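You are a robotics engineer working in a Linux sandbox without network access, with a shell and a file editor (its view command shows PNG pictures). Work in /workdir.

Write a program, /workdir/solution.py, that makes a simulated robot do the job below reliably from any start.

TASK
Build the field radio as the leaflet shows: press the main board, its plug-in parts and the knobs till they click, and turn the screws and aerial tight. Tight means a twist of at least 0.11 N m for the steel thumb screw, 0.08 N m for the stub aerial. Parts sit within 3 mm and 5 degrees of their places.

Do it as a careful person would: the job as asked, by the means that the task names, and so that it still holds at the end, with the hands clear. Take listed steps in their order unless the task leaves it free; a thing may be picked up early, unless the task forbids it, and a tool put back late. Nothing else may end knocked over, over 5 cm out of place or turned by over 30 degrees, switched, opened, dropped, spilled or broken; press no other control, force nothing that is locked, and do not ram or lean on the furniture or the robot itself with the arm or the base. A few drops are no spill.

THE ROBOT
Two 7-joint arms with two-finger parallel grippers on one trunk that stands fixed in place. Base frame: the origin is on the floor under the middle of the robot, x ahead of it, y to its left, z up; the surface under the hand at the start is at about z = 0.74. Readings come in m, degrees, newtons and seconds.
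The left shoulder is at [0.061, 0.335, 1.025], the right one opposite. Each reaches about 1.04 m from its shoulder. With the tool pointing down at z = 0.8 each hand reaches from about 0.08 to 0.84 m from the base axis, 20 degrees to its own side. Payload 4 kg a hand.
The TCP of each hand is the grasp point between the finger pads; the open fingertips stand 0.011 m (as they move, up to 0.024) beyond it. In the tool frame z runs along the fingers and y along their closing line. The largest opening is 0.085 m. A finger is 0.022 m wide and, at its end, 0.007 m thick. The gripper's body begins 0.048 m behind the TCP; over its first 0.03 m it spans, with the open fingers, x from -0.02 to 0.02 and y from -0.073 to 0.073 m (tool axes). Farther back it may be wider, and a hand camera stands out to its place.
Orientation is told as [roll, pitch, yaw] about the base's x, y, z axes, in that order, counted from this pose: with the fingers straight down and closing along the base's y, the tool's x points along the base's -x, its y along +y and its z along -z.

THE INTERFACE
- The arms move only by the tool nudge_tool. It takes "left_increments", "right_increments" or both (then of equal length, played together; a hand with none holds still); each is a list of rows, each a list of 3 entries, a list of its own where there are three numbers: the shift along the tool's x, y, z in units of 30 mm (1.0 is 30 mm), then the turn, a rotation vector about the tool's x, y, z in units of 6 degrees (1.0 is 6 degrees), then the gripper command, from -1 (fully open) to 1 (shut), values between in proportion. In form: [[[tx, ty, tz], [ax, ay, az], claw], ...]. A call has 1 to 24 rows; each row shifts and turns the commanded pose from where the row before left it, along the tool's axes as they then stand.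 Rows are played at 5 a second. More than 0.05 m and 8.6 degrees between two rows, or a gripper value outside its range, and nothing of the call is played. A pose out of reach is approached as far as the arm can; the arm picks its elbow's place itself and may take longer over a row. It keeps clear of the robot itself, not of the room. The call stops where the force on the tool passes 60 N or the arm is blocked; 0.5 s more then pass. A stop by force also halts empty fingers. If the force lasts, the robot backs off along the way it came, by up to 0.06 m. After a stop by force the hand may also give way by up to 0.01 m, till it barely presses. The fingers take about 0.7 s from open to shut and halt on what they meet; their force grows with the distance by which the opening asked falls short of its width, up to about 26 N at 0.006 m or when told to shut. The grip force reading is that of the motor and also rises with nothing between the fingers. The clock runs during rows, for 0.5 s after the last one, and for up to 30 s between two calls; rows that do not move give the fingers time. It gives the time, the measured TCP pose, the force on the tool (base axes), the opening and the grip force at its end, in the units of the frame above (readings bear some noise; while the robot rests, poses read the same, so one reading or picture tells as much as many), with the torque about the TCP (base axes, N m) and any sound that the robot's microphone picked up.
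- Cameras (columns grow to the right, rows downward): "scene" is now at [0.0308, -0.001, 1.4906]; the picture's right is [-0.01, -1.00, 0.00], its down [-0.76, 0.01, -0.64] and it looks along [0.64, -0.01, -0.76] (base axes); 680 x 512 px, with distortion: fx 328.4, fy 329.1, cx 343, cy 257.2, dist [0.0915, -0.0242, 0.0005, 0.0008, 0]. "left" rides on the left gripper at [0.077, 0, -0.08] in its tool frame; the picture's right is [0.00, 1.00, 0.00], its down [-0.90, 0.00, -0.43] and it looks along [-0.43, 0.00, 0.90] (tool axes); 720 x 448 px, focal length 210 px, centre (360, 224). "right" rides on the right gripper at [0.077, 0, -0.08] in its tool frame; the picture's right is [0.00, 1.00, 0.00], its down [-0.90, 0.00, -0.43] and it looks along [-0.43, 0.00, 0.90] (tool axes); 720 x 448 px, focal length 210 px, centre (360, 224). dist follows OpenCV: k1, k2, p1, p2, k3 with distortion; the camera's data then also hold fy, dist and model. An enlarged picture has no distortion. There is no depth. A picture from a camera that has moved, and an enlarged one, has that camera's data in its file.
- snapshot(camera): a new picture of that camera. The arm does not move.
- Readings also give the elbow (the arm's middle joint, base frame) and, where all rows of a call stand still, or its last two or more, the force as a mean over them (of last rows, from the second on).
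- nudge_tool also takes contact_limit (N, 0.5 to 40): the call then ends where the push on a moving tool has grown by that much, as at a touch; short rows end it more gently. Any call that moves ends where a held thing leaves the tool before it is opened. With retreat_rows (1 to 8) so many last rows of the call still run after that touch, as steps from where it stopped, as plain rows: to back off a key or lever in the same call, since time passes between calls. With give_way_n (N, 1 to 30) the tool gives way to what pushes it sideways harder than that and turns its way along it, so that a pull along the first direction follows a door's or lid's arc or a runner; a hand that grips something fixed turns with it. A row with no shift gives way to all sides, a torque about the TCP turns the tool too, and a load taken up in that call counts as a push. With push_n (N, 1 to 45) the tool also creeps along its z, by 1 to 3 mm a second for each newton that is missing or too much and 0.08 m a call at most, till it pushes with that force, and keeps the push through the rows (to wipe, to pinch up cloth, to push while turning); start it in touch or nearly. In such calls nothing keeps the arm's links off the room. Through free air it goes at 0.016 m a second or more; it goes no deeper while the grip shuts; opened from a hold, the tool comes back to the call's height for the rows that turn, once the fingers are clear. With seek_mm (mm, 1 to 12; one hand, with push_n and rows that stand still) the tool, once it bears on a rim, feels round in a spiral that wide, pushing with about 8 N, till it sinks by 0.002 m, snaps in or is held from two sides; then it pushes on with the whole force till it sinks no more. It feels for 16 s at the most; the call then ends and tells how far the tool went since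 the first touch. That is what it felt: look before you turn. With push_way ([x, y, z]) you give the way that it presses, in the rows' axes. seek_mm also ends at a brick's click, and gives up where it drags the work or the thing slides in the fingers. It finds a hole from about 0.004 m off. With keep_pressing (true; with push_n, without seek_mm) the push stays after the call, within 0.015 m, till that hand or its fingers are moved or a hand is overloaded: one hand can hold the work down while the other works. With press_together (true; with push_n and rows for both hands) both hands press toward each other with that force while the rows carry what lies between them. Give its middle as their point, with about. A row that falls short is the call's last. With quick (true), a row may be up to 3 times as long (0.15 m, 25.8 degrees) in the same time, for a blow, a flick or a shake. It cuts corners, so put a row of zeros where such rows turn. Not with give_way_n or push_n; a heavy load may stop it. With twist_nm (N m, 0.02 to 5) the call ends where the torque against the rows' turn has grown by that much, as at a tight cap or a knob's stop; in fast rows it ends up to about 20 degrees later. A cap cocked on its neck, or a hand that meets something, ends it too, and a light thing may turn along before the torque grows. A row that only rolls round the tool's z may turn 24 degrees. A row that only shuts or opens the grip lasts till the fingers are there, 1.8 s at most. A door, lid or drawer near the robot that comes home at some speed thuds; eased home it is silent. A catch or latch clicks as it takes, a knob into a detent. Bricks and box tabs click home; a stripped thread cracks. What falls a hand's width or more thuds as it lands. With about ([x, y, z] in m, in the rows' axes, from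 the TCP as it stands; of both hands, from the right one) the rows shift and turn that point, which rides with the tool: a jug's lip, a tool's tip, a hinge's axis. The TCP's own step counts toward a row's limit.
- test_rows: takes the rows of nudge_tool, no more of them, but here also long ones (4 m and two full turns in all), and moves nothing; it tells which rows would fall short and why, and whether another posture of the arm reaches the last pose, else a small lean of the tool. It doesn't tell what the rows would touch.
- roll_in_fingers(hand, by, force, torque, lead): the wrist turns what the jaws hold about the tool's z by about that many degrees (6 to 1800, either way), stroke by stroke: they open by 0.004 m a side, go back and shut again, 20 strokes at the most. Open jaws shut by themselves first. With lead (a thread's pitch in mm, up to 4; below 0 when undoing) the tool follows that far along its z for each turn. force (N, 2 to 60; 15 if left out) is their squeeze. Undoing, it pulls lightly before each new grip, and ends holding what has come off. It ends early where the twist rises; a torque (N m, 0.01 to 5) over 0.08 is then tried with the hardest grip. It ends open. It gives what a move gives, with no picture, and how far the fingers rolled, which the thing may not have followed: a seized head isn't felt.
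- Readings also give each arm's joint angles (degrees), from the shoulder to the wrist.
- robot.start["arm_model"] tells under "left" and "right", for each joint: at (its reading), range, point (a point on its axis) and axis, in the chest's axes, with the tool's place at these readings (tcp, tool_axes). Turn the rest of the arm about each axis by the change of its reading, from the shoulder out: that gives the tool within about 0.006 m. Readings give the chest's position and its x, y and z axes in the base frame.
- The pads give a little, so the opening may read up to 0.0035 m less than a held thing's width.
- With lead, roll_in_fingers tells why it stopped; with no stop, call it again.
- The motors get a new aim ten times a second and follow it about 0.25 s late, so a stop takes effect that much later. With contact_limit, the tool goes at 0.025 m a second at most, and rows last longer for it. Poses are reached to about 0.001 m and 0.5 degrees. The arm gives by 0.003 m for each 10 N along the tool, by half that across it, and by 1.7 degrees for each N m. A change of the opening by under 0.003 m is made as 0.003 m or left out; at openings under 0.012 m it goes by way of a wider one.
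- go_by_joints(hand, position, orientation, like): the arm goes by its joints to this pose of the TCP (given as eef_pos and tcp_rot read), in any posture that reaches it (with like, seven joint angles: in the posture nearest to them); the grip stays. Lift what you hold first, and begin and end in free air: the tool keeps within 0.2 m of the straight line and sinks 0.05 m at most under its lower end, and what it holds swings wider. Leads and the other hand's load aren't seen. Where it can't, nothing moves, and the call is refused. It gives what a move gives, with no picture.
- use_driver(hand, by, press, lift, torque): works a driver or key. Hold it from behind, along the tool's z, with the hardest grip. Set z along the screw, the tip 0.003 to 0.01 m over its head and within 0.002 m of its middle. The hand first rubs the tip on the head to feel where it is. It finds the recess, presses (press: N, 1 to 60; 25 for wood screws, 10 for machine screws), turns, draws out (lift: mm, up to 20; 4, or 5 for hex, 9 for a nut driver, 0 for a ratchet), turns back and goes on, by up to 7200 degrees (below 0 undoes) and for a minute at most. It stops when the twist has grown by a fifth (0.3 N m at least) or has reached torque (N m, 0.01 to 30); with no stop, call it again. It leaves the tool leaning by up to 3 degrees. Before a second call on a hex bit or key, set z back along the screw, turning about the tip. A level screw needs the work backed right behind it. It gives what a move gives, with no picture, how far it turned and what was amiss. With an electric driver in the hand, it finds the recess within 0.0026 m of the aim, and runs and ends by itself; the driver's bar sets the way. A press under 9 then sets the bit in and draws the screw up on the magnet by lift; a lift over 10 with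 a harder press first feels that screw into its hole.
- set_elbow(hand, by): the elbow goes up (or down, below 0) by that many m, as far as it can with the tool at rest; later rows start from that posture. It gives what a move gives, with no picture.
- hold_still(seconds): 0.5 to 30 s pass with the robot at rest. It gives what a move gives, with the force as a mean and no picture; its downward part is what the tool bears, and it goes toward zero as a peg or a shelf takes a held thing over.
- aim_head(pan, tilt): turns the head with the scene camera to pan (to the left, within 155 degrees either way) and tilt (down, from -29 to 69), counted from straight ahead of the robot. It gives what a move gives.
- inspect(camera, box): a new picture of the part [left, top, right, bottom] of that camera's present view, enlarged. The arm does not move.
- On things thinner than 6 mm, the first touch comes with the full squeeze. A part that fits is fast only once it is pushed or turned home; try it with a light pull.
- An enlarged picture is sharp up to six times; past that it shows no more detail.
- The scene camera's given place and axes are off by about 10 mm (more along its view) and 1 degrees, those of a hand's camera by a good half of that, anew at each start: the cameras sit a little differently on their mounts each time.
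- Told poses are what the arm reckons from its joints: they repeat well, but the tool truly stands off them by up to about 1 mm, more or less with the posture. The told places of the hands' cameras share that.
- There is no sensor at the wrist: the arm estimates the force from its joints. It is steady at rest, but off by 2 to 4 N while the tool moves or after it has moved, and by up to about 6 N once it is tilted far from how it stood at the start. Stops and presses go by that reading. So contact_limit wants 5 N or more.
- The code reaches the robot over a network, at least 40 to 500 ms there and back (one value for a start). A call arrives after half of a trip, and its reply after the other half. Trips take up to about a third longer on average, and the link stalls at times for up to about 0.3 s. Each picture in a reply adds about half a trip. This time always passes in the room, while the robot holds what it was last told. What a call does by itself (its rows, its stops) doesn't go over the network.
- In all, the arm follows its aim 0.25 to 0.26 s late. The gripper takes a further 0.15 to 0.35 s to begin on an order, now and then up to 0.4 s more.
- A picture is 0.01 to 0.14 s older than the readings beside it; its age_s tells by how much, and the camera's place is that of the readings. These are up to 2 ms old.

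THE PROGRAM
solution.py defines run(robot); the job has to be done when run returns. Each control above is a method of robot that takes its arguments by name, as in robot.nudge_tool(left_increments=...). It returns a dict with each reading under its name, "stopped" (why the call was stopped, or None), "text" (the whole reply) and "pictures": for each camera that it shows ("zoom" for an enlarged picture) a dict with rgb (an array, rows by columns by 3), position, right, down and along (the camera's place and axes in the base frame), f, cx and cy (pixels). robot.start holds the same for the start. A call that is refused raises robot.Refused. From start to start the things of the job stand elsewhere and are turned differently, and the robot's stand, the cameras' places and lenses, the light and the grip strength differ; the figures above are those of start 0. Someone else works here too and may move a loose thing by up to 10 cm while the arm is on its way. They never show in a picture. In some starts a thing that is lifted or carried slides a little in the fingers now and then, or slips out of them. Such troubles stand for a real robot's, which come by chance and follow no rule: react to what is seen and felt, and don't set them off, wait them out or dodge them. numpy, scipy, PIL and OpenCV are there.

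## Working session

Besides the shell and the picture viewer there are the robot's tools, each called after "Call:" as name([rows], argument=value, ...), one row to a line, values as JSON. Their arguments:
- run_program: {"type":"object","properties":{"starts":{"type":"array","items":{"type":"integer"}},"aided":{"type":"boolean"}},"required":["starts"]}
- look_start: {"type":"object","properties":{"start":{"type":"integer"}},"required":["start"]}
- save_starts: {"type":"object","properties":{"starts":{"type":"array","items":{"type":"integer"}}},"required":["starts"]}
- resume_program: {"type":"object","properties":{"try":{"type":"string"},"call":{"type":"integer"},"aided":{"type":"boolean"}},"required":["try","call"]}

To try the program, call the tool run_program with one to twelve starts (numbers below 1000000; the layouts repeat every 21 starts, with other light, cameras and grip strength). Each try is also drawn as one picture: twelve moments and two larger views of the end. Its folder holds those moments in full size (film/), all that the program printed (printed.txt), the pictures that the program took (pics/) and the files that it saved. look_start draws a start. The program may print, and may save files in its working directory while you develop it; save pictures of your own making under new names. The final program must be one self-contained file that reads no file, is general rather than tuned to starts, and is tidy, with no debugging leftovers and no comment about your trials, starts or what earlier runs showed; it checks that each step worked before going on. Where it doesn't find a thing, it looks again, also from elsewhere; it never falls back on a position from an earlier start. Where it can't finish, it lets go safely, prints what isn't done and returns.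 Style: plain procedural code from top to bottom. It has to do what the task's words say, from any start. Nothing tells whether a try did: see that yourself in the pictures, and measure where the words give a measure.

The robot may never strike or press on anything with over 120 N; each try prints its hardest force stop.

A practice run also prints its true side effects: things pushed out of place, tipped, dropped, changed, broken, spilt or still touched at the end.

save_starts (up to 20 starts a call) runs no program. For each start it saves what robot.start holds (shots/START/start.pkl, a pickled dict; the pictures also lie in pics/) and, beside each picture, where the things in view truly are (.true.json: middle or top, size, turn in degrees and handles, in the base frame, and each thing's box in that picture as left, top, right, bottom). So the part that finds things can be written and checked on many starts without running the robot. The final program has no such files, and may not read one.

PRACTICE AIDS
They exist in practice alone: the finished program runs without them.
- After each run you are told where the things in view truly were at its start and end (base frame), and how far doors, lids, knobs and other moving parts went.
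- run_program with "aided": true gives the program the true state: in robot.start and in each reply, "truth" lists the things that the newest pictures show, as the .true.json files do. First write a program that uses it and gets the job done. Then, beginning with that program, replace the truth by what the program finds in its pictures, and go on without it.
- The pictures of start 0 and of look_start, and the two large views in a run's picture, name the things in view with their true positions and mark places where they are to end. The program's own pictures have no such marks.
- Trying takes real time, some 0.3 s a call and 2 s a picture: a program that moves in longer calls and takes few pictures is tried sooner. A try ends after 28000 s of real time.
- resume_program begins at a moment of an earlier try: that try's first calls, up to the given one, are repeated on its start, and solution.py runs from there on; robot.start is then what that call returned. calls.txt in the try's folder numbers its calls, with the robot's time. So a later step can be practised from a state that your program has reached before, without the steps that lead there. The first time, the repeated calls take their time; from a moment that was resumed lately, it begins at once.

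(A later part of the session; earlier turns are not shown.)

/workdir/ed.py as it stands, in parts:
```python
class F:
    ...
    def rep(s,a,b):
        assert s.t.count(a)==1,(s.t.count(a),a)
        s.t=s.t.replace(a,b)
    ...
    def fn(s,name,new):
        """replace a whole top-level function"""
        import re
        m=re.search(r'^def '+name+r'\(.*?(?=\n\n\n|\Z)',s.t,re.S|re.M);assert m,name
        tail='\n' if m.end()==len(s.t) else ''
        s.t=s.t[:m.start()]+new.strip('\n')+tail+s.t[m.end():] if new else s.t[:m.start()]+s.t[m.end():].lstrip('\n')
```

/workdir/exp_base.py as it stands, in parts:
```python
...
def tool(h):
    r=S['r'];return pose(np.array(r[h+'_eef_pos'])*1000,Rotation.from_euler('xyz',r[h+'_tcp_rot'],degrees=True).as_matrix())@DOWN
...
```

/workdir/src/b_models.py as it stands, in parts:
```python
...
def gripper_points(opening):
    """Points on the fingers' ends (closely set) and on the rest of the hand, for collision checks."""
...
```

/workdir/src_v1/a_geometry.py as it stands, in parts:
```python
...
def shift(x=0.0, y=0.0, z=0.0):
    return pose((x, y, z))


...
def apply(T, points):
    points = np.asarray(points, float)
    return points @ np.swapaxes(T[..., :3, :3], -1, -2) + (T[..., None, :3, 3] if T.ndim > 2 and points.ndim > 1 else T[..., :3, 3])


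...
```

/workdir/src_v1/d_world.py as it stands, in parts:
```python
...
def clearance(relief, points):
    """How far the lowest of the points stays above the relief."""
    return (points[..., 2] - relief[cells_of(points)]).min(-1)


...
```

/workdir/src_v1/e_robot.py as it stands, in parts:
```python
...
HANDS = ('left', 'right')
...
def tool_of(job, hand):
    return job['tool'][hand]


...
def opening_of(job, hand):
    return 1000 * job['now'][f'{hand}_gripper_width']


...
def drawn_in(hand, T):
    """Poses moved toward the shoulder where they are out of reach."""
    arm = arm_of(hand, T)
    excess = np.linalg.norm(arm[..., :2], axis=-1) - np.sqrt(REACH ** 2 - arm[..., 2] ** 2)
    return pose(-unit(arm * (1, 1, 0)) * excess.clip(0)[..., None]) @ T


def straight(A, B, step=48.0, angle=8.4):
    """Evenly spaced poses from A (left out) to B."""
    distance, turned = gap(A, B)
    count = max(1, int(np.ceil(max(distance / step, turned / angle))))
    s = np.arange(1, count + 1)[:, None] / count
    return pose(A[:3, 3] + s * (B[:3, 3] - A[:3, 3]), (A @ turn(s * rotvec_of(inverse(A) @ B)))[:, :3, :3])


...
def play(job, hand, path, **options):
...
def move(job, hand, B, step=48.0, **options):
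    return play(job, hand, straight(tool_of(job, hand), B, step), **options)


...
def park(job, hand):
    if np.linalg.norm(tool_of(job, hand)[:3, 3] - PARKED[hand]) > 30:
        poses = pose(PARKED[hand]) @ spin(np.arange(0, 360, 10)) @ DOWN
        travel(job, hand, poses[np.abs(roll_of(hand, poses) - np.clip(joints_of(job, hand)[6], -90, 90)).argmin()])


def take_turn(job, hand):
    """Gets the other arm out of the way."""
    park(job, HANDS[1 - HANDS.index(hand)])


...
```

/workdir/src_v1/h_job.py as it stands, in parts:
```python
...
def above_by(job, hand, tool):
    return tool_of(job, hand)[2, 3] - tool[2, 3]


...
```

```bash
cd /workdir && sed -n 1,520p src/h_job*
```

```text
# ---------------------------------------------------------------- looking closely

# From above, only their gold pads tell which way round these keyed modules lie.
PADDED = ('tuner', 'display')


def round_about(point, width):
    return point + box(width, width, -width / 4, width / 4)


def blocked(job, target, sights, *but):
    """Which of these lines of sight from a target are blocked."""
    return clearance(padded(relief_of(job, *but), 5), target + sights[:, None] * np.linspace(0.1, 1, 40)[:, None]) < 0


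def stereo_views(job, hand, tool, thing):
    """Two near views of a thing from different sides, with the hand turned as it is at the tool pose."""
    target = middle_of(thing)
    offsets = grid(span(100, 25), span(100, 25), (40, 60, 80, 105, 130))
    tools = pose(offsets) @ tool
    across, down, ahead = apply(inverse(tools @ MOUNT), target).T
    sights = apply(tools, MOUNT[:3, 3]) - target
    cost = (np.linalg.norm(sights, axis=1) / 80 + (angle_between(sights, Z) - 40).clip(0) / 15 + np.linalg.norm(offsets, axis=1) / 200
            + 10 * (np.abs(across / ahead) - 0.7).clip(0) + 10 * (np.abs(down / ahead + 0.35) - 0.3).clip(0)
            + 2 * blocked(job, target, sights, thing))
    usable = np.flatnonzero(in_reach(hand, tools, 2) & (headroom(job, hand, tools) > 15))
    if len(usable) < 2:
        job['beyond'][hand].append(tool)
        raise Trouble(f'the {hand} hand finds no room to look')
    pairs = cost[usable, None] + 1.2 * cost[usable] - angle_between(sights[usable, None], sights[usable]).clip(max=28) / 6
    views = []
    for i in np.unravel_index(pairs.argmin(), pairs.shape):
        travel(job, hand, tools[usable[i]])
        views.append(picture(job, hand, round_about(target, thing['model']['size'].max() + 25)))
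    return views


def stands_up(T):
    return T[2, 2] > 0.94


def rolled_up(kind, T):
    """A round thing that lies on its side, told with its x axis upward."""
    lying = (kind == 'buzzer' or MODELS[kind]['fold'] == ROUND) and abs(T[2, 2]) < 0.94
    return T @ spin(lying * np.degrees(np.arctan2(T[2, 1], T[2, 0])))


def at_rest(job, kind, T):
    """The pose nearest to T in which a thing would lie at rest, in the bar or on the level."""
    m, ups, T = MODELS[kind], ways_to_rest(kind), rolled_up(kind, T)
    for perch in perches(job, kind):
        if apart(m, T, perch) < 7:
            return perch
    T = about(swing(T[:3, :3] @ ups[(ups @ T[2, :3]).argmax()], Z), apply(T, m['middle'])) @ T
    return shift(z=-clearance(job['ground'], apply(T, m['corners']))) @ T


def fit_lying(job, views, thing):
    """The pose of a loose thing near its noted place, and how sure that is; lying at rest counts in favour of a pose."""
    kind, m, middle = thing['kind'], thing['model'], middle_of(thing)
    free, level = (1, 1, 1, 3, 3, 3), (1.5, 1.5, 0.4, 0.2, 0.2, 4)
    found = [polish(views, m, [thing['pose']], (3, 3, 3, 6, 6, 6))[0], fit_at(job, views, kind, middle)[0]]
    found = [T for T in found if T is not None]
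    resting = [at_rest(job, kind, T) for T in [thing['pose'], *found]]
    if kind not in UPRIGHT:
        poses = shift(*middle[:2], job['ground'][cells_of(middle)]) @ laid_down(m, ways_to_rest(kind), 7.5)
        resting += [rolled_up(kind, T) for T in best_of(views, m, poses, grid(span(9, 1.5), span(9, 1.5), [0]), 0.8, 4, 2.5)]
    fits = [(settle(views, m, T, free), 0) for T in found]
    fits += [(settle(views, m, refine(views, m, T, level, (2, 1.2, 0.8)), level), 0.1) for T in resting]
    poses, favour = map(np.array, zip(*fits))
    score = np.mean([[scores([view], m, T[None], grid(span(1, 0.5), span(1, 0.5), [0])).max() for T in poses] for view in views], 0)
    merit = np.array([support(views, m, T) for T in poses]) + 0.5 * score / max(score.max(), CLEAR[kind])
    DEV['fits'] = [(versus(kind, T), round(float(support(views, m, T)), 2), round(s)) for T, s in zip(poses, score)] #dev
    best = (merit + favour).argmax()
    return poses[best], merit[best]


def pads_shown(views, m, T):
    """How clearly the views show the gold pads of a module where this pose puts them."""
    total = 0
    for view in views:
        gold = np.log(view['image'] + 12) @ np.float32((0, 1.5, -1))
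        for dot in m['dots'][~hidden_by(m, m['dots'] + 0.1 * Z, apply(inverse(T), view['pose'][:3, 3]))]:
            middle, ring = (project(view, apply(T, dot + rod(width, 0, 0, sides=12))) for width in (0.8, 2.6))
            if shown(view, ring).all():
                middle, ring = (gold[tuple(uv.round().astype(int).T[::-1])] for uv in (middle, ring))
                total += np.clip((middle.max() - np.median(ring)) / 0.2 - 1, -1, 1)
    return total


def look_closely(job, hand, thing, tool):
    """Measures where a loose thing lies."""
    kind, m, middle, before = thing['kind'], thing['model'], middle_of(thing), thing['pose']
    take_turn(job, hand)
    set_claw(job, hand, 85)
    views = stereo_views(job, hand, tool, thing)
    T, merit = fit_lying(job, views, thing)
    keep('close', views, kind=kind, T=T, score=merit, before=before) #dev
    log('close', kind, round(merit, 2), 'moved', (apply(T, m['middle']) - middle).round(1), versus(kind, T)) #dev
    if merit < (0.95 if kind in UPRIGHT else 0.75):
        dismiss(job, thing)
        raise Trouble(f'the {kind} is not where it was')
    thing['plug seen'] &= np.linalg.norm(apply(T, m['middle']) - middle) < 4
    if thing['plug seen']:
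        T = min(T @ spin(np.arange(0, 360, 2)), key=lambda twin: gap(twin, before)[1])
    elif kind in PADDED:
        ahead = pads_shown(views, m, T) - pads_shown(views, m, T @ spin(180))
        thing['pads read'] = abs(ahead) > 1 or stands_up(T)
        T = T @ spin(180 * (thing['pads read'] and (ahead < 0) != thing['reversed']))
        log('pads', round(float(ahead), 1), thing['reversed'], versus(kind, T)) #dev
    put(thing, rolled_up(kind, T))
    update_relief(job)


def look_at_plug(job, hand, thing):
    """Finds from low views of its square plug how the standing buzzer is turned."""
    m, foot, turns = thing['model'], thing['pose'][:3, 3], spin(np.arange(0, 90, 3))
    plug, merit = model(m['solids'][:1], 0.4), np.zeros(len(turns))
    sights = np.vstack([apply(spin(np.arange(0, 360, 30)), (distance, 0, distance / 2)) for distance in (150, 190, 240)])
    cost = np.linalg.norm(sights, axis=1) / 60 + 9 * blocked(job, foot, sights, thing)
    for _ in range(3):
        if merit.max() > 1.1 or not (view := look(job, hand, zip(foot + sights, cost), round_about(middle_of(thing), 30))):
            break
        T = refine([view], m, thing['pose'], (1, 1, 0.5, 1, 1, 1), (1.2, 0.8, 0.5))
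        view['screens'] = [(model(m['solids'][1:]), T)]
        shares = np.array([support([view], plug, twin, 0.35) for twin in T @ turns])
        merit += shares + 0.5 * (np.roll(shares, 1) + np.roll(shares, -1))
        cost += 3 * (angle_between(sights, view['pose'][:3, 3] - foot) < 35)
        keep('plug', [view], kind='buzzer', T=T) #dev
        log('plug', merit.round(2), versus('buzzer', thing['pose'] @ turns[merit.argmax()])) #dev
    thing['plug seen'] = True
    put(thing, thing['pose'] @ turns[merit.argmax()])


def fit_held(view, m, held):
    """How a thing sits between the fingers, by a view in the tool's frame.

    One view tells little of depth, so the likelier mishaps are preferred: none, or a slide downward.
    """
    pinch = (fingertip(view['opening']) - 4) * Z
    sight, down = unit(np.array([pinch - view['pose'][:3, 3], -view['tool'][2, :3]]) * (1, 0, 1))
    aside = np.cross(Y, sight)
    reaches = (2, 1.2, 0.7, 0.5) if m['size'].max() > 100 else (1, 0.6, 0.4)
    mishaps = np.r_[grid([0], span(3.6, 1.2)), grid(np.arange(2.5, 11, 1.5), [0])]
    fits, merit = [], []
    for slide, step in mishaps:
        start = pose(slide * down + step * aside) @ held
        fits.append(refine([view], m, start, (0.6, 0.4, 0.12, 1, 0.5, 1), reaches, np.c_[aside, Y, sight]))
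        off = np.linalg.norm((apply(fits[-1] @ inverse(held), pinch) - pinch - slide * down) * (1, 0, 1))
        odds = 0.04 * off ** 2 / (1 + off / 2) + 0.07 * (slide > 0) + 0.004 * slide
        merit.append(support([view], m, fits[-1], 0.4) - odds)
    DEV['held'] = mishaps[np.argmax(merit)], round(merit[3], 2), round(max(merit), 2) #dev
    return fits[np.argmax(merit)] if max(merit) > 0.15 else held


def measure_held(job, hand):
    thing, held = job['held'][hand]
    m = thing['model']
    view = picture(job, hand, round_about(apply(tool_of(job, hand) @ held, m['middle']), m['size'].max() + 8))
    view['pose'] = inverse(view['tool']) @ view['pose']
    view['screens'] = [(job['radio'], inverse(view['tool']) @ case_of(job)['pose'])]
    job['held'][hand] = thing, fit_held(view, m, held)
    keep('held', [view], kind=thing['kind'], T=job['held'][hand][1], before=held) #dev
    log('held', thing['kind'], *DEV['held'], six_of(job['held'][hand][1] @ inverse(held), apply(held, m['middle'])), versus(thing['kind'], view['tool'] @ job['held'][hand][1])) #dev
    check_hold(job, hand)


def followed(job, views, m, T):
    """Where a thing stands now that stood on the mat at T; None if the views don't show it."""
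    for view in views:
        if view['load']:
            blank(view, view['load'][0]['model']['solids'], view['tool'] @ view['load'][1], 4)
    spread = (1.5, 1.5, 1, 0.3, 0.3, 0.7)
    T = shift(*T[:2, 3], job['mat'][2, 3]) @ spin(rotvec_of(T)[2])
    fit = settle(views, m, best_fit(views, m, [T, refine(views, m, T, spread, (3, 2, 1.5))], spread), spread)
    if support(views, m, fit) < 0.5:
        far = best_fit(views, m, best_of(views, m, T @ spin(span(6, 1.5)), grid(span(15, 1), span(15, 1), [0]), 1, 4, 2), spread)
        fit = far if support(views, m, far) > support(views, m, fit) + 0.15 else fit
    keep('followed', views, kind='bar' if m is MODELS['bar'] else 'radio', T=fit, before=T, parts=[(t['kind'], t['seat']) for t in fitted(job)]) #dev
    log('bar' if m is MODELS['bar'] else 'radio', round(support(views, m, fit), 2), six_of(fit @ inverse(T), T[:3, 3]), 'at', fit[:3, 3].round(1)) #dev
    return fit if support(views, m, fit) > 0.25 else None


def measure_base(job, base, views):
    """Finds anew where the bar stands, or the case with all that is fitted to it."""
    if base['kind'] == 'bar':
        T = followed(job, views, base['model'], base['pose'])
        if T is None:
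            lose(base, middle_of(base))
            raise Trouble('the bar is not where it was')
        put(base, T)
    elif (T := followed(job, views, job['radio'], base['pose'])) is not None:
        for thing in fitted(job):
            put(thing, T @ thing['seat'])
    update_relief(job)


# ---------------------------------------------------------------- taking and putting down

def above_by(job, hand, tool):
    return tool_of(job, hand)[2, 3] - tool[2, 3]


def sink(job, hand, tool, limit):
    """Moves over a pose and then straight down to it, ready to stop at a touch; tells how far it fell short.

    A long way down is aimed anew near its end if the arm has strayed, as it may when stretched out.
    """
    for goal in [shift(z=9) @ tool] * int(above_by(job, hand, tool) > 18) + [tool]:
        over = shift(z=above_by(job, hand, goal) - 2) @ goal
        if play(job, hand, np.concatenate([straight(tool_of(job, hand), over), straight(over, goal, 4)]), contact_limit=limit)['stopped']:
            break
        if goal is not tool and gap(tool_of(job, hand), goal)[0] < 1.3:
            job['tool'][hand] = goal
    return above_by(job, hand, tool)


def lower(job, hand, tool, limit):
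    height = np.clip(-headroom(job, hand, tool), 20, 60)
    travel(job, hand, shift(z=height) @ tool)
    return sink(job, hand, tool, limit)


def rise(job, hand, height=40):
    play(job, hand, drawn_in(hand, straight(tool_of(job, hand), shift(z=height) @ tool_of(job, hand), 12)))


def press(job, hand, force, **options):
    """Pushes down; a hard push is aimed a little inward, since the arm gives outward."""
    tool = tool_of(job, hand)
    way = unit(-Z - 0.15 * (force > 12) * unit(arm_of(hand, tool) * (1, 1, 0)))
    stay(job, hand, 8, push_n=force, push_way=(way @ tool[:3, :3]).tolist(), **options)


def shove(job, thing, plan):
    """Pushes a thing that can't be pinched where it lies."""
    hand, stroke = plan['hand'], plan['stroke']
    forget_setbacks(job)
    if stroke is None:
        raise Trouble(f"there is no way to take hold of the {thing['kind']}")
    take_turn(job, hand)
    set_claw(job, hand, 0)
    if lower(job, hand, plan['tool'], 8) < 3:
        move(job, hand, pose(stroke) @ plan['tool'], 3, contact_limit=8)
        put(thing, pose(SHOVE * unit(stroke)) @ thing['pose'])
        update_relief(job)
    rise(job, hand)


def pick_up(job, thing, seats):
    """Takes hold of a thing with a grip that serves to bring it nearer to a seat."""
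    kind, plan = thing['kind'], plan_for(job, thing, seats)
    for _ in range(4):
        hand = plan['hand']
        look_closely(job, hand, thing, plan['tool'])
        if (seat := seat_under(job, thing, seats)) is not None:
            return seat_in(job, thing, seat)
        if kind == 'buzzer' and stands_up(thing['pose']) and not thing['plug seen']:
            look_at_plug(job, hand, thing)
            plan = plan_for(job, thing, seats)
            continue
        plan = plan_for(job, thing, seats, hand)
        if plan['hand'] == hand and gap(plan['tool'], tool_of(job, hand))[1] < 40:
            break
    if 'stroke' in plan:
        return shove(job, thing, plan)
    hand, opening = plan['hand'], plan['width'] + plan['spare']
    take_turn(job, hand)
    set_claw(job, hand, opening)
    short = lower(job, hand, plan['tool'], 10)
    if short < 2:
        grip(job, hand, 0)
    log('pick', kind, hand, 'short', round(short, 1), 'width', plan['width'], round(opening_of(job, hand), 1), 'lean', lean_of(plan['tool']).round(), 'spare', plan['spare'], 'off', six_of(inverse(plan['tool']) @ tool_of(job, hand), np.zeros(3))) #dev
    if short >= 2 or abs(opening_of(job, hand) - plan['width'] + 1) > (10 if plan['rough'] else 4):
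        grip(job, hand, opening)
        rise(job, hand)
        thing['misses'] += 1
        job['beyond'][hand] += [plan['tool']] * (thing['misses'] > 1)
        raise Trouble(f'the fingers missed the {kind}')
    thing['taken at'] = tool_of(job, hand)
    off = about(inverse(thing['taken at']) @ plan['start'] @ plan['grip'], -20 * Z)
    job['held'][hand] = thing, about(step_of(np.r_[off[:3, 3], rotvec_of(off)] * (1, 0, 1, 0, 1, 0)), 20 * Z) @ inverse(plan['grip'])
    put(thing, None)
    update_relief(job)
    rise(job, hand, 35)
    measure_held(job, hand)
    if plan['rough']:
        set_down(job, hand, plan['goal'])


def let_go(job, hand):
    thing, held = job['held'][hand]
    put(thing, tool_of(job, hand) @ held)
    job['held'][hand] = None
    update_relief(job)
    grip(job, hand, opening_of(job, hand) + TIGHT)
    rise(job, hand)


def line_up(job, hand, base, seat):
    """Holds the thing just above a seat, which is given in the frame of its base; gives the tool's pose when it is home."""
    thing, views = job['held'][hand][0], []
    m = thing['model']
    lift = 5 - clearance(padded(relief_of(job), 2), apply(base['pose'] @ seat, m['edges'][:, 0]))
    for height in (lift + 35, lift):
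        travel(job, hand, shift(z=height) @ base['pose'] @ seat @ inverse(job['held'][hand][1]))
        measure_held(job, hand)
        if thing['kind'] != 'lid':
            views.append(picture(job, hand, round_about(apply(base['pose'], seat[:3, 3]), max(100, m['size'].max() + 60))))
            measure_base(job, base, views)
    return base['pose'] @ seat @ inverse(job['held'][hand][1])


def feed_in(job, hand, home, rim):
    """Lowers the held thing into an opening whose rim would stop it that far from home; tells whether it found the way in."""
    job['click'] = False
    short = sink(job, hand, shift(z=-1) @ home, 6) - 1
    log('FEED', job['held'][hand][0]['kind'], 'short', round(short, 1), 'rim', rim, 'lean', lean_of(home).round(), 'off', (tool_of(job, hand) - home)[:2, 3].round(1)) #dev
    if rim - 1.5 < short < rim + 3:
        press(job, hand, 10, seek_mm=3)
        log('SOUGHT', 'short', round(above_by(job, hand, home), 1), 'off', (tool_of(job, hand) - home)[:2, 3].round(1)) #dev
        aside = np.linalg.norm((tool_of(job, hand) - home)[:2, 3])
        return job['click'] or aside < 5 and above_by(job, hand, home) < max(short - 1.5, rim - 0.7)
    return short < rim


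def set_down(job, hand, place):
    """Puts the held thing on the mat, or a screw into the bar."""
    kind = job['held'][hand][0]['kind']
    if kind == 'screw' and stands_up(place):
        bar = named(job, 'bar')[0]
        landed = feed_in(job, hand, line_up(job, hand, bar, inverse(bar['pose']) @ place), 9)
    else:
        travel(job, hand, shift(z=25) @ place @ inverse(job['held'][hand][1]))
        measure_held(job, hand)
        short = sink(job, hand, shift(z=-2) @ place @ inverse(job['held'][hand][1]), 5) - 2
        log('set down, short', round(short, 1)) #dev
        landed = short < 6 + 4 * len(job['spoilt'])
    if not landed:
        rise(job, hand)
        job['spoilt'].append(place[:3, 3])
        raise Trouble(f'the {kind} could not be put down there')
    let_go(job, hand)


def put_aside(job, hand):
    """Puts the held thing on the handiest free place, or else back where it was taken from."""
    thing, held = job['held'][hand]
    places = resting_places(job, thing)
    tools = places @ inverse(held)
    cost = strain(job, hand, tools) + np.linalg.norm(tools[:, :3, 3] - tool_of(job, hand)[:3, 3], axis=1) / 500
    i = np.isfinite(cost)
    cost[i] += crowding(room_round(job, thing), tools[i], np.full(i.sum(), round(opening_of(job, hand))), False)
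    if np.isfinite(cost).any():
        return set_down(job, hand, places[cost.argmin()])
    lower(job, hand, thing['taken at'], 5)
    let_go(job, hand)


# ---------------------------------------------------------------- the leaflet's steps

# In the leaflet's order: each part's seats in the case, and how far above them the rim of its opening would stop it.
BOARD, LID = shift(*BOARD_AT, 10.3), shift(z=32)
SEATS = {'board': [BOARD],
         'processor': [BOARD @ shift(-18, 0, 2.6)], 'tuner': [BOARD @ shift(-52, 0, 2.6)], 'display': [BOARD @ shift(56, 0, 2.6)],
         'crystal': [BOARD @ shift(5, 0, 2.6)], 'buzzer': [BOARD @ shift(25, 0, 2.6)],
         'battery': [shift(*BAY_AT, 4)], 'shield': [BOARD @ shift(-52, 0, 1.6)],
         'lid': [LID],
         'screw': [LID @ shift(x, y, -2) for x, y in CORNERS],
         'knob': [LID @ shift(x, y, 9.5) for x, y in SHAFTS],
         'aerial': [LID @ shift(*STUD_AT, 10)]}
RIMS = {'board': 4.5, 'battery': 6.8, 'shield': 3.9, 'lid': 4, 'screw': 8.7, 'knob': 9.5}
SILENT = ('battery', 'lid')
# These are pushed home with the fingertips, since a grip can't push them hard or squarely enough.
BROAD = ('processor', 'tuner', 'display', 'shield')
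# The degrees that each thread takes at least; a twist that rises sooner is tried again with a straighter grip.
THREADS = {'screw': 1950, 'aerial': 1350}
PRESS_AT = {'board': (5, 0, 9.6), 'processor': (0, 3, 11), 'lid': (-5, 10, 37)}


def case_of(job):
    return named(job, 'case')[0]


def free_seats(job, kind):
    """All the poses in which a part of this kind may still be fitted."""
    taken = [thing['seat'] for thing in named(job, kind) if thing['seat'] is not None]
    seats = [seat for seat in SEATS[kind] if all(gap(seat, other)[0] > 1 for other in taken)]
    return np.concatenate([twins_of(MODELS[kind], case_of(job)['pose'] @ seat) for seat in seats])


def on_show(job):
    """The fitted things that the lid doesn't hide."""
    closed = any(thing['kind'] == 'lid' for thing in fitted(job))
    return [thing for thing in fitted(job) if not closed or thing['kind'] in ('case', 'lid', 'screw', 'knob', 'aerial')]


def update_radio(job):
    job['radio'] = model([carried(s, thing['seat']) for thing in on_show(job) for s in thing['model']['solids']], 2)
    update_relief(job)


def seat_in(job, thing, seat):
    thing['seat'] = seat
    put(thing, case_of(job)['pose'] @ seat)
    update_radio(job)


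def seat_under(job, thing, seats):
    """That one of the seats, in the case's frame, in which a thing stands already; or None."""
    seat = seats[apart({**thing['model'], 'fold': 1}, thing['pose'], seats).argmin()]
    x, y, z = apply(inverse(seat), thing['pose'][:3, 3])
    if np.hypot(x, y) < 2 and z < (7.5 if thing['kind'] in TORQUES else 2) and gap(seat, thing['pose'])[1] < 12:
        return inverse(case_of(job)['pose']) @ seat


def unseat(job, thing):
    thing.update({'seat': None, 'fast': False, 'plug seen': False})
    update_radio(job)
    raise Trouble(f"the {thing['kind']} is not in its place")


def sits_right(job, views, thing):
    """Whether the views show a fitted thing all the way down in its seat."""
    m, screens = thing['model'], [(other['model'], other['pose']) for other in on_show(job) if other is not thing]
    views = [{**view, 'screens': screens} for view in views]
    fits = [refine(views, m, shift(z=z) @ thing['pose'], (0.6, 0.6, 1, 2, 2, 2), (1, 0.7, 0.5)) for z in (0, 2.5, 5, 7.5)]
    merit = np.array([support(views, m, T) for T in fits]) - (0, 0.05, 0.05, 0.05)
    log('sits', thing['kind'], merit.round(2), six_of(fits[merit.argmax()] @ inverse(thing['pose']), middle_of(thing)), versus(thing['kind'], thing['pose'])) #dev
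    return merit.max() > 0.3 and apart(m, thing['pose'], fits[merit.argmax()]) < 2


def confirm(job, hand, thing):
    views = [picture(job, hand, round_about(middle_of(thing), max(100, thing['model']['size'].max() + 30)))]
    measure_base(job, case_of(job), views)
    thing['fast'] = sits_right(job, views, thing)


def review(job):
    """Looks the radio over from two sides; what doesn't seem to sit right will be pressed or turned again."""
    case = case_of(job)
    middle, points = case['pose'][:3, 3], apply(case['pose'], box(230, 130, 0, 60))
    hand = 'left' if middle[1] > 0 else 'right'
    views = [look(job, hand, [(middle + (-back, side * away, 210), 0) for back in (60, 120) for away in (60, 110)], points) for side in (-1, 1)]
    views = [view for view in views if view]
    if views:
        measure_base(job, case, views)
        hidden = ['case'] + ['tuner'] * bool(named(job, 'shield')[0]['fast'])
        for thing in on_show(job):
            thing['fast'] &= thing['kind'] in hidden or sits_right(job, views, thing)


def turn_tight(job, hand, thing):
    """Rolls a screw or the aerial in the fingers till the twist is reached, and leaves it."""
    kind, (middle, _, width, _) = thing['kind'], PINCHES[thing['kind']][0]
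    for _ in range(9):
        text = call(job, 'roll_in_fingers', hand=hand, by=540, torque=TORQUES[kind], lead=1.0)['text']
        thing['rolled'] += sum(map(float, re.findall(r'fingers rolled: ([\d.]+)', text)))
        tight = 'rose to the torque' in text
        log('ROLLED', kind, 'axis off', (apply(tool_of(job, hand), (fingertip(width) - 5) * Z) - apply(thing['pose'], middle)).round(1), 'lean', lean_of(tool_of(job, hand)).round(1)) #dev
        tight = tight or DEV.get('quick', lambda job, thing: False)(job, thing) #dev
        if tight or 'nothing' in text:
            break
        set_claw(job, hand, width + ROOMY)
        move(job, hand, pose(apply(thing['pose'], middle), tool_of(job, hand)[:3, :3]) @ shift(z=5 - fingertip(width)), contact_limit=10)
    grip(job, hand, 85 if kind == 'aerial' else width + ROOMY)
    rise(job, hand, 80 if kind == 'aerial' else 40)
    if not tight:
        unseat(job, thing)


def back_out(job, hand, home):
    """Withdraws a thing that did not go in; every other time, a keyed one is taken to be the wrong way round."""
    thing, held = job['held'][hand]
    rise(job, hand)
    thing['misfits'] += 1
    if thing['kind'] in PADDED and thing['misfits'] % 2 == 0:
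        thing['reversed'] ^= thing['pads read']
        job['held'][hand] = thing, held @ spin(180)
    if thing['misfits'] % 3 == 0:
        job['beyond'][hand] += [home] * (thing['misfits'] > 3)
        thing['plug seen'] = False
        raise Trouble(f"the {thing['kind']} did not go in")


def insert(job, hand, goal):
    """Fits the held thing into its seat."""
    thing, case = job['held'][hand][0], case_of(job)
    kind, seat = thing['kind'], inverse(case['pose']) @ goal
    home = line_up(job, hand, case, seat)
    checkpoint(job, 'lined up ' + kind) #dev
    if not feed_in(job, hand, home, RIMS.get(kind, 7)):
        return back_out(job, hand, home)
    press(job, hand, 5 if kind in TORQUES else 12 if kind in SILENT else 20)
    if not job['click'] and kind not in (*TORQUES, *SILENT, *BROAD):
        press(job, hand, 28)
    short = above_by(job, hand, home)
    log('PRESSED', kind, job['click'], 'short', round(short, 1)) #dev
    if not job['click'] and not -5 < short < (9 if kind in TORQUES else 5.6):
        return back_out(job, hand, home)
    if kind in TORQUES:
        job['held'][hand], thing['rolled'] = None, 0
        seat_in(job, thing, seat)
        turn_tight(job, hand, thing)
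        home_already = thing['rolled'] > THREADS[kind]
    else:
        let_go(job, hand)
        seat_in(job, thing, seat)
        thing['clicked'] = job['click']
        home_already = short < 2 and (thing['clicked'] or kind in SILENT) and kind not in BROAD
    if home_already:
        confirm(job, hand, thing)


def handiest(job, tools, extra):
    """Of these tool poses, leaned at need, the one that either hand takes most easily."""
    options = [(hand, leaned(hand, tools)) for hand in HANDS]
    costs = np.array([strain(job, hand, poses) + lean_of(poses) / 4 + extra(poses) for hand, poses in options])
```

```bash
cd /workdir && sed -n 520,660p src/h_job.py; cat ed.py; cat e6.py e7.py; grep -n "take_turn\|set_claw" src/*
```

```text
    costs = np.array([strain(job, hand, poses) + lean_of(poses) / 4 + extra(poses) for hand, poses in options])
    h, i = np.unravel_index(costs.argmin(), costs.shape)
    if not np.isfinite(costs[h, i]):
        raise Trouble('no hand gets there')
    return HANDS[h], options[h][1][i]


def come_over(job, hand, tool, opening):
    """Brings the empty hand above a pose at the radio and looks; gives that pose as the radio now stands."""
    case = case_of(job)
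    local = inverse(case['pose']) @ tool
    take_turn(job, hand)
    set_claw(job, hand, opening)
    travel(job, hand, shift(z=45) @ tool)
    measure_base(job, case, [picture(job, hand, round_about(apply(tool, 24 * Z), 110))])
    return case['pose'] @ local


def secure(job, thing):
    """Turns a fitted thing tight once more, or presses it home with the fingertips and feels how high it stands."""
    kind, upright = thing['kind'], spin(np.arange(0, 360, 15)) @ DOWN
    if kind in TORQUES:
        middle, _, width, _ = PINCHES[kind][0]
        hand, tool = handiest(job, pose(apply(thing['pose'], middle)) @ upright @ shift(z=5 - fingertip(width)), lambda poses: 0)
        tool = come_over(job, hand, tool, 85 if kind == 'aerial' else width + ROOMY)
        if sink(job, hand, tool, 10) > 4:
            rise(job, hand)
            unseat(job, thing)
        turn_tight(job, hand, thing)
    else:
        tips, top = gripper_points(0)[0], apply(thing['pose'], PRESS_AT.get(kind, thing['model']['size'] * Z))
        relief = relief_of(job)
        hand, tool = handiest(job, pose(top) @ upright @ shift(z=-fingertip(0)), lambda poses: -clearance(padded(relief, 1), apply(poses, tips)))
        tool = come_over(job, hand, shift(z=-clearance(relief, apply(tool, tips))) @ tool, 0)
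        job['click'] = thing['clicked'] or kind in SILENT
        if sink(job, hand, shift(z=-5) @ tool, 6) > 1:
            press(job, hand, 15 if kind in SILENT else 34)
            if not job['click']:
                press(job, hand, 42)
        thing['clicked'] = job['click']
        height = above_by(job, hand, tool)
        log('FELT', kind, job['click'], round(height, 1), versus(kind, thing['pose'])) #dev
        rise(job, hand)
        if not thing['clicked']:
            confirm(job, hand, thing)
        if not (-3.5 < height < 2 and (thing['clicked'] or thing['fast'])):
            unseat(job, thing)
    thing['fast'] = True


def work_left(job):
    """The kinds of part, in the leaflet's order, that are not all fast yet."""
    return [kind for kind in SEATS if sum(thing['fast'] for thing in named(job, kind)) < len(SEATS[kind])]


def hand_with(job, thing):
    return next((hand for hand in HANDS if job['held'][hand] and job['held'][hand][0] is thing), None)


def advance(job, kind):
    """Does the next bit of work on the parts of one kind."""
    things = [thing for thing in named(job, kind) if not thing['fast'] and (thing['pose'] is not None or hand_with(job, thing))]
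    if not any(hand_with(job, thing) for thing in things):
        free_hands(job)
        if kind == 'screw' and missing(job, 'bar'):
            return search(job, 'bar')
        if strayed(job, kind) or not things:
            return search(job, kind)
    thing = min(things, key=lambda thing: (not hand_with(job, thing), thing['seat'] is None, thing['troubles'], 'taken at' not in thing))
    job['at work'], hand = thing, hand_with(job, thing)
    if thing['seat'] is not None:
        secure(job, thing)
    elif hand:
        plan = plan_for(job, thing, free_seats(job, kind), hand)
        (insert if plan['seated'] else set_down)(job, hand, plan['goal'])
    else:
        pick_up(job, thing, free_seats(job, kind))
    if thing['fast']:
        forget_setbacks(job)
        if kind in ('shield', 'aerial') and kind not in job['reviewed']:
            job['reviewed'].append(kind)
            review(job)


def free_hands(job):
    for hand in HANDS:
        if job['held'][hand]:
            put_aside(job, hand)


def attempt(step, job, *arguments):
    """Tells whether a step went through."""
    try:
        step(job, *arguments)
    except Trouble as trouble:
        print(f'Trouble: {trouble}.')
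        log('TROUBLE', trouble) #dev
        update_relief(job)
        return False
    return True


def build(job):
    steps = dict.fromkeys(SEATS, 0)
    while (kinds := work_left(job)) and steps[kinds[0]] < 25 + 12 * len(SEATS[kinds[0]]) and job['vain searches'] < 8:
        steps[kinds[0]] += 1
        job['at work'] = None
        checkpoint(job, kinds[0]) #dev
        if not attempt(advance, job, kinds[0]):
            attempt(free_hands, job)
            if thing := job['at work']:
                thing['troubles'] += 1
                if thing['troubles'] % 4 == 0 and thing['pose'] is not None and thing['seat'] is None:
                    dismiss(job, thing)


def finish(job):
    any(attempt(free_hands, job) for _ in range(4))
    for hand in HANDS:
        attempt(park, job, hand)
    print(f"Not done: {', '.join(work_left(job))}." if work_left(job) else 'The radio is built.')


def run(robot):
    job = new_job(robot)
    if any(attempt(survey, job) for _ in range(3)):
        build(job)
    finish(job)
class F:
    def __init__(s,name): s.p='/workdir/src/'+name+'.py'; s.t=open(s.p).read()
    def __enter__(s): return s
    def __exit__(s,*e):
        if e[0] is None: open(s.p,'w').write(s.t)
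    def rep(s,a,b):
        assert s.t.count(a)==1,(s.t.count(a),a)
        s.t=s.t.replace(a,b)
    def cut(s,a,b,new):
        """replace from the start of a up to the start of b (None: the end)"""
        assert s.t.count(a)==1,(s.t.count(a),a)
        i=s.t.index(a);j=len(s.t) if b is None else s.t.index(b,i+1)
        s.t=s.t[:i]+new+s.t[j:]
    def fn(s,name,new):
        """replace a whole top-level function"""
        import re
        m=re.search(r'^def '+name+r'\(.*?(?=\n\n\n|\Z)',s.t,re.S|re.M);assert m,name
        tail='\n' if m.end()==len(s.t) else ''
        s.t=s.t[:m.start()]+new.strip('\n')+tail+s.t[m.end():] if new else s.t[:m.start()]+s.t[m.end():].lstrip('\n')
_attempt = attempt
def attempt(step, job, *arguments):
    try:
        return _attempt(step, job, *arguments)
    except Exception:
        log('CRASH', traceback.format_exc()[-1200:].replace('\n', ' | '))
        DEV['crashes'] = DEV.get('crashes', 0) + 1
        if DEV['crashes'] > 4: job['vain searches'] = 9
        return False
_survey = survey
def survey(job):
    _survey(job)
    log([(t['kind'], middle_of(t).round().tolist()) for t in job['things']], [six_of(job['lens'][h]['error'], np.zeros(3)) for h in HANDS])
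_call = call
def call(job, name, **arguments):
    if name == 'roll_in_fingers' and arguments['torque'] == TORQUES['screw']: arguments['by'] = 100
    return _call(job, name, **arguments)
def _quick(job, thing):
    if thing['kind'] == 'screw':
        thing['rolled'] = 9999
        return True
DEV['quick'] = _quick
_sits = sits_right
def sits_right(job, views, thing):
    return _sits(job, views, thing) or thing['kind'] == 'screw'
src/e_robot.py:132:def set_claw(job, hand, opening):
src/e_robot.py:137:    set_claw(job, hand, opening)
src/e_robot.py:250:def take_turn(job, hand):
src/e_robot.py:332:    take_turn(job, hand)
src/e_robot.py:333:    set_claw(job, hand, 85)
src/f_scene.py:254:    take_turn(job, hand)
src/f_scene.py:255:    set_claw(job, hand, 85)
src/h_job.py:96:    take_turn(job, hand)
src/h_job.py:97:    set_claw(job, hand, 85)
src/h_job.py:243:    take_turn(job, hand)
src/h_job.py:244:    set_claw(job, hand, 0)
src/h_job.py:270:    take_turn(job, hand)
src/h_job.py:271:    set_claw(job, hand, opening)
src/h_job.py:466:        set_claw(job, hand, width + ROOMY)
src/h_job.py:531:    take_turn(job, hand)
src/h_job.py:532:    set_claw(job, hand, opening)
```

```bash
cd /workdir && cat src/d_world.py src/c_fit.py; cat t99.py; cat lg.sh; cat build.py
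```

```text
# ---------------------------------------------------------------- the relief: how high things stand, per square mm

TABLE = 740
PLAN_CORNER = np.array([250, -800])
PLAN_SIZE = (850, 1750)


def cells_of(points):
    cell = (np.asarray(points)[..., :2] - PLAN_CORNER + 0.5).astype(int)
    return cell[..., 0].clip(0, PLAN_SIZE[0] - 1), cell[..., 1].clip(0, PLAN_SIZE[1] - 1)


def clearance(relief, points):
    """How far the lowest of the points stays above the relief."""
    return (points[..., 2] - relief[cells_of(points)]).min(-1)


def upright_crossing(planes, xy):
    """The heights between which plumb lines run inside a convex shape."""
    slope = np.where(np.abs(planes[:, 2]) < 1e-6, 1e-6, planes[:, 2])
    z = -(xy @ planes[:, :2].T + planes[:, 3]) / slope
    return np.where(slope < 0, z, -np.inf).max(1), np.where(slope > 0, z, np.inf).min(1)


def imprint(m, T):
    """The cells under a model, with the height of its top over each."""
    parts = []
    for s, (outer, inner, _, _) in zip(m['solids'], m['shapes']):
        corners = apply(T, s['hull'].points)[:, :2]
        xy = grid(*(np.arange(np.floor(low), high + 1) for low, high in zip(corners.min(0), corners.max(0))))
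        bottom, top = upright_crossing(outer @ inverse(T) - (0, 0, 0, 0.3), xy)
        if inner is not None:
            floor, rim = upright_crossing(inner @ inverse(T) + (0, 0, 0, 0.2), xy)
            top = np.where((floor < rim) & (rim > top - 0.7), floor - 0.6, top)
        parts.append(np.c_[xy, top][top > bottom])
    points = np.vstack(parts)
    return cells_of(points), points[:, 2].astype(np.float32) - 0.3


def new_thing(kind, T):
    thing = {'kind': kind, 'model': MODELS[kind], 'seat': None, 'clicked': False, 'fast': False, 'last seen': None,
             'plug seen': False, 'pads read': False, 'reversed': False, 'rolled': 0, 'misses': 0, 'misfits': 0, 'troubles': 0}
    put(thing, T)
    return thing


def put(thing, T):
    """Notes where a thing is; None while it is in a hand or lost."""
    thing['pose'] = T
    thing['imprint'] = None if T is None else imprint(BULK[thing['kind']], T)


def lose(thing, point):
    """Notes that a thing is no longer where it was, but may be near a point."""
    put(thing, None)
    thing.update({'last seen': point, 'seat': None, 'fast': False, 'plug seen': False})


def dismiss(job, thing):
    """Notes that a thing was mistaken for being where it is noted."""
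    job['mistaken'].append((thing['kind'], middle_of(thing)))
    lose(thing, middle_of(thing))


def middle_of(thing):
    return apply(thing['pose'], thing['model']['middle'])


def standing(job, *but):
    return [thing for thing in job['things'] if thing['pose'] is not None and not any(thing is other for other in but)]


def named(job, kind):
    return [thing for thing in job['things'] if thing['kind'] == kind]


def fitted(job):
    return [thing for thing in job['things'] if thing['seat'] is not None]


def bases(job):
    """The things on which a small part might come to lie."""
    return [thing for thing in standing(job) if thing['seat'] is not None or thing['model']['size'][0] > 100]


def relief_with(job, things):
    relief = job['ground'].copy()
    for thing in things:
        np.maximum.at(relief, *thing['imprint'])
    return relief


def relief_of(job, *but):
    return relief_with(job, standing(job, *but))


def padded(relief, by):
    return cv2.dilate(relief, cv2.getStructuringElement(cv2.MORPH_ELLIPSE, (2 * by + 1,) * 2))


def update_relief(job):
    job['padded relief'] = padded(np.maximum(relief_of(job), job['ground'] + 12), 12)


# ---------------------------------------------------------------- fitting models to pictures

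def project(view, points):
    p = apply(inverse(view['pose']), points)
    return view['centre'] + view['f'] * p[..., :2] / np.maximum(p[..., 2:], 1)


def in_picture(view, uv, margin=0):
    h, w = view['image'].shape[:2]
    return (uv[..., 0] >= margin) & (uv[..., 0] < w - 1 - margin) & (uv[..., 1] >= margin) & (uv[..., 1] < h - 1 - margin)


def shown(view, uv):
    """Which of these pixels lie in the picture and are not masked."""
    result = in_picture(view, uv, 4)
    result[result] = view['mask'][tuple(uv[result].round().astype(int).T[::-1])] == 0
    return result


def match_edges(view, m, T, reach):
    """For the model's visible edge points, the likeliest edge in the picture within reach (mm) across them."""
    i = np.flatnonzero(visible_edges(m, apply(inverse(T), view['pose'][:3, 3])))
    points = apply(T, m['edges'][i, 0])
    uv = project(view, points)
    seen = shown(view, uv)
    for screen, place in view.get('screens', ()):
        seen[seen] = ~hidden_by(screen, apply(inverse(place), points[seen]), apply(inverse(place), view['pose'][:3, 3]))
    i, points, uv = i[seen], points[seen], uv[seen]
    if not len(i):
        return None
    scale = view['f'] / np.linalg.norm(points - view['pose'][:3, 3], axis=1).mean()
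    along = project(view, points + 0.1 * m['edges'][i, 1] @ T[:3, :3].T) - uv
    length = np.linalg.norm(along, axis=1) / (0.1 * scale)
    along = unit(along)
    normal = along[:, ::-1] * [1, -1]
    reach = max(reach * scale, 2.0)
    steps = np.arange(-int(reach) - 2, int(reach) + 3)
    grid = uv[:, None, None] + steps[:, None, None] * normal[:, None, None] + np.array([-1.5, 0, 1.5])[:, None] * along[:, None, None]
    grid = grid.reshape(len(i), -1, 2).astype(np.float32)
    strips = cv2.remap(view['image'], grid[..., 0], grid[..., 1], cv2.INTER_LINEAR, borderMode=cv2.BORDER_REPLICATE)
    strips = strips.reshape(len(i), len(steps), 3, 3)
    profile = strips.mean(2)
    across = np.linalg.norm(profile[:, 2:] - profile[:, :-2], axis=2) / 2
    sideways = np.linalg.norm(strips[:, 1:-1, 2] - strips[:, 1:-1, 0], axis=2) / 3
    contrast = (across - sideways).clip(0) / (profile[:, 1:-1].mean(2) + 30)
    left, mid, right = across[:, :-2], across[:, 1:-1], across[:, 2:]
    strength = contrast[:, 1:-1] / (contrast[:, 1:-1] + 0.04) * ((mid >= left) & (mid > right))
    k = (strength * np.exp(-0.5 * (steps[2:-2] / (0.7 * reach)) ** 2)).argmax(1)
    rows = np.arange(len(i))
    left, mid, right = left[rows, k], mid[rows, k], right[rows, k]
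    offset = steps[2:-2][k] + (0.5 * (left - right) / np.minimum(left - 2 * mid + right, -1e-6)).clip(-1, 1)
    return {'index': i, 'normal': normal, 'target': uv + normal * offset[:, None], 'scale': scale,
            'offset': offset / scale, 'length': length, 'weight': strength[rows, k] ** 2 * length}


def edge_errors(view, m, T, match):
    uv = project(view, apply(T, m['edges'][match['index'], 0]))
    return np.sum((uv - match['target']) * match['normal'], 1) / match['scale']


def refine(views, m, T, spread, reaches, axes=np.eye(3)):
    """The pose near T whose edges fit the pictures best; spread says how far it may go along and about the axes."""
    frame, prior, x = pose(apply(T, m['middle']), axes), 1 / np.square(spread), np.zeros(6)

    def moved(x):
        return frame @ step_of(x) @ inverse(frame) @ T

    def errors(x, matches):
        return np.concatenate([edge_errors(view, m, moved(x), match) for view, match in matches])

    for reach in reaches:
        matches = [(view, match) for view in views if (match := match_edges(view, m, moved(x), reach))]
        if not matches:
            break
        e = errors(x, matches)
        J = np.stack([(errors(x + d, matches) - e) / 0.01 for d in 0.01 * np.eye(6)], 1)
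        weight, dx = np.concatenate([match['weight'] for _, match in matches]), np.zeros(6)
        for width in (0.6, 0.4, 0.3, 0.25):
            w = weight / (1 + ((e + J @ dx) / (width * reach)) ** 2) ** 2 / reach ** 2
            dx = -np.linalg.solve(J.T @ (J * w[:, None]) + np.diag(prior), J.T @ (w * e) + prior * x)
        x = x + dx
    return moved(x)


def support(views, m, T, reach=0.5):
    """The share of the model's visible edges that the pictures bear out."""
    matches = [match for view in views if (match := match_edges(view, m, T, reach))]
    found = sum(np.sum(match['length'] * (match['weight'] > 0.1 * match['length'])
                       * (np.abs(match['offset']) < max(0.7 * reach, 1.2 / match['scale']))) for match in matches)
    return found / max(sum(match['length'].sum() for match in matches), 1)


def best_fit(views, m, starts, spread, reaches=(1.2, 0.8, 0.5, 0.4)):
    """Of the fits from these poses, that which the pictures bear out best."""
    return max((refine(views, m, T, spread, reaches) for T in starts), key=lambda T: support(views, m, T, 0.4))


def settle(views, m, T, spread):
    """Shakes a fit loose from edges that it has caught by mistake."""
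    jolts = np.r_[np.eye(6), -np.eye(6)] * np.minimum(spread, (1.2, 1.2, 2, 1, 1, 1))
    jolts = jolts[np.abs(jolts).max(1) > 0.35]
    for _ in range(2):
        frame = pose(apply(T, m['middle']))
        rivals = np.array([frame @ step_of(jolt) @ inverse(frame) @ T for jolt in jolts])
        fit = best_fit(views, m, [T, *rivals], spread, (0.8, 0.5, 0.4))
        T, moved = fit, gap(fit, T)[0]
        if moved < 0.3:
            break
    return T
import re,sys,glob,ast
import numpy as np
for run in sys.argv[1:]:
    t=open(f'runs/{run}/texts.txt').read();B=re.split(r'\n(?=\d+ [a-z_]+ \{)',t);out=[]
    def rd(b,k):
        m=re.search(k+r': (\[.*?\]|[-\d.]+)',b);return np.array(ast.literal_eval(m.group(1))) if m else None
    for i,b in enumerate(B):
        if re.search(r"push_n': (34|42|15)\}",b.split('\n')[0]) and 'push_n' not in B[i+1].split('\n')[0]:
            h=max(('left','right'),key=lambda h:rd(b,h+'_contact_force')[2])
            out.append(f"{b.split()[0]}:{1000*(rd(B[i+1],h+'_eef_pos')-rd(b,h+'_eef_pos'))[2]:.0f}({rd(B[i+1],'time')-rd(b,'time'):.1f}s)")
        elif re.search(r"push_n': (20|28|12)\}",b.split('\n')[0]) and 'push_n' not in B[i+1].split('\n')[0]:
            h=max(('left','right'),key=lambda h:rd(b,h+'_contact_force')[2])
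            if rd(B[i+2],'time') is not None: out.append(f"[{1000*(rd(B[i+2],h+'_eef_pos')-rd(B[i+1],h+'_eef_pos'))[2]:.0f}]")
    print(run,*out)
#!/bin/bash
# lg.sh run [from] [to] [pattern]
grep -v '^  File\|^    \|^Traceback\|^$' /workdir/runs/$1/log.txt | sed -E "s/(left|right) joints allow a turn about the tool's z of: \[[^]]*\]//g; s/: the force on the tool changed by as much as was asked; the commanded pose now lies on the row's line, as far along as the tool got//; s/nudge_tool //; s/([0-9]\.[0-9]{2})[0-9]+/\1/g; s/\.0,/,/g; s/\.0\]/]/g; s/'//g; s/  +/ /g" | awk -v a=${2:-0} -v b=${3:-99999} '{n=substr($1,2)+0; if(substr($1,1,1)!="[") n=last; last=n; if(n>=a&&n<=b) print}' | grep -E "${4:-.}" | cut -c1-${W:-260}
import glob,sys,re
src=''.join(open(f).read() for f in sorted(glob.glob('/workdir/src/[a-z]_*.py')))
if len(sys.argv)>1 and sys.argv[1]=='final':
    src=''.join(l for l in src.splitlines(True) if not l.rstrip().endswith('#dev'))
else:
    src+=open('/workdir/devhooks.py').read()+''.join('\n\n'+open(f).read() for f in sys.argv[1:])
open('/workdir/solution.py','w').write(src)
compile(src,'solution.py','exec')
```

```bash
cd /workdir && sed -n 240,262p src/f_scene.py && grep -n "def gripper_points" -A22 src/*.py && python - <<'EOF'
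from ed import F
with F('h_job') as f:
    f.fn('above_by','')
    f.fn('rise','')
    f.rep("    take_turn(job, hand)\n    set_claw(job, hand, 85)\n","    take_turn(job, hand, 85)\n")
    f.rep("    take_turn(job, hand)\n    set_claw(job, hand, 0)\n","    take_turn(job, hand, 0)\n")
    f.t=f.t.replace("    take_turn(job, hand)\n    set_claw(job, hand, opening)\n","    take_turn(job, hand, opening)\n")
with F('f_scene') as f:
    f.rep("    take_turn(job, hand)\n    set_claw(job, hand, 85)\n","    take_turn(job, hand, 85)\n")
with F('e_robot') as f:
    f.rep("    take_turn(job, hand)\n    set_claw(job, hand, 85)\n","    take_turn(job, hand, 85)\n")
    f.rep('''def set_claw(job, hand, opening):''','''def above_by(job, hand, tool):
    return tool_of(job, hand)[2, 3] - tool[2, 3]


def rise(job, hand, height=40):
    """Lifts the tool; after a push that takes a second move, since the first mostly unloads the arm."""
    top = shift(z=height) @ tool_of(job, hand)
    for _ in range(3):
        play(job, hand, drawn_in(hand, straight(tool_of(job, hand), shift(z=height) @ tool_of(job, hand), 12)))
        if (height := -above_by(job, hand, top)) < 5:
            break


def set_claw(job, hand, opening):''')
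    f.fn('take_turn','''def take_turn(job, hand, opening):
    """Gets the other arm out of the way, and this hand high enough for its fingers to open on the next move."""
    park(job, HANDS[1 - HANDS.index(hand)])
    room = clearance(job['padded relief'], apply(tool_of(job, hand), np.vstack(gripper_points(round(opening)))))
    if opening > opening_of(job, hand) + 3 and room < 0:
        rise(job, hand, 5 - room)
    set_claw(job, hand, opening)
''')
EOF
grep -n "take_turn" src/*; grep -n "taking and putting down" -A6 src/h_job.py
```

```text
    log('calibrated', [round(support([remounted(view, error)], m, case, 0.4), 2) for view in views], [round(support([view], m, T, 0.4), 2) for view, T in zip(views, fits)]) #dev
    return error, case


# ---------------------------------------------------------------- the survey

def wide_picture(job, hand, shot=None):
    shot = shot or call(job, 'snapshot', camera=hand)['pictures'][hand]
    return view_of(job, hand, shot, np.r_[camera_pose(shot)[:2, 3], TABLE])


def aim(job, hand, eye, tilt, yaw=180):
    """Puts the camera at the eye, with the fingers turned by a yaw and pointing ahead by some tilt."""
    axes = turn((0, -tilt, 0)) @ spin(yaw) @ DOWN
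    take_turn(job, hand)
    set_claw(job, hand, 85)
    travel(job, hand, pose(eye - apply(axes, MOUNT[:3, 3])) @ axes)


def find_case(job):
    """Maps the bench and finds the case on it, roughly."""
    views = [wide_picture(job, hand, job['now'].get('pictures', {}).get(hand)) for hand in HANDS]
    for side in (100, 300, 0, None):
src/b_models.py:133:def gripper_points(opening):
src/b_models.py-134-    """Points on the fingers' ends (closely set) and on the rest of the hand, for collision checks."""
src/b_models.py-135-    def skin(solids, spacing):
src/b_models.py-136-        return np.vstack([s['hull'].points for s in solids] + [edge_samples(s['hull'], spacing)[:, 0] for s in solids]
src/b_models.py-137-                         + [face_samples(s['hull'], 1.5 * spacing)[:, 0] for s in solids])
src/b_models.py-138-
src/b_models.py-139-    def thinned(points, cell):
src/b_models.py-140-        return points[np.unique(np.round(points / cell), axis=0, return_index=True)[1]]
src/b_models.py-141-
src/b_models.py-142-    fingers = finger_solids(opening)
src/b_models.py-143-    near = thinned(skin(pad_solids(opening) + fingers[::3], 2.5), 1.5)
src/b_models.py-144-    far = thinned(skin(fingers[1::3] + fingers[2::3], 7), 6)
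src/b_models.py-145-    return near[near[:, 2] > fingertip(opening) - 30], np.vstack([far, thinned(skin(body_solids(), 14), 10)])
src/e_robot.py:263:def take_turn(job, hand, opening):
src/e_robot.py:349:    take_turn(job, hand, 85)
src/f_scene.py:254:    take_turn(job, hand, 85)
src/h_job.py:96:    take_turn(job, hand, 85)
src/h_job.py:234:    take_turn(job, hand, 0)
src/h_job.py:260:    take_turn(job, hand, opening)
src/h_job.py:520:    take_turn(job, hand, opening)
199:# ---------------------------------------------------------------- taking and putting down
200-
201-def sink(job, hand, tool, limit):
202-    """Moves over a pose and then straight down to it, ready to stop at a touch; tells how far it fell short.
203-
204-    A long way down is aimed anew near its end if the arm has strayed, as it may when stretched out.
205-    """
```

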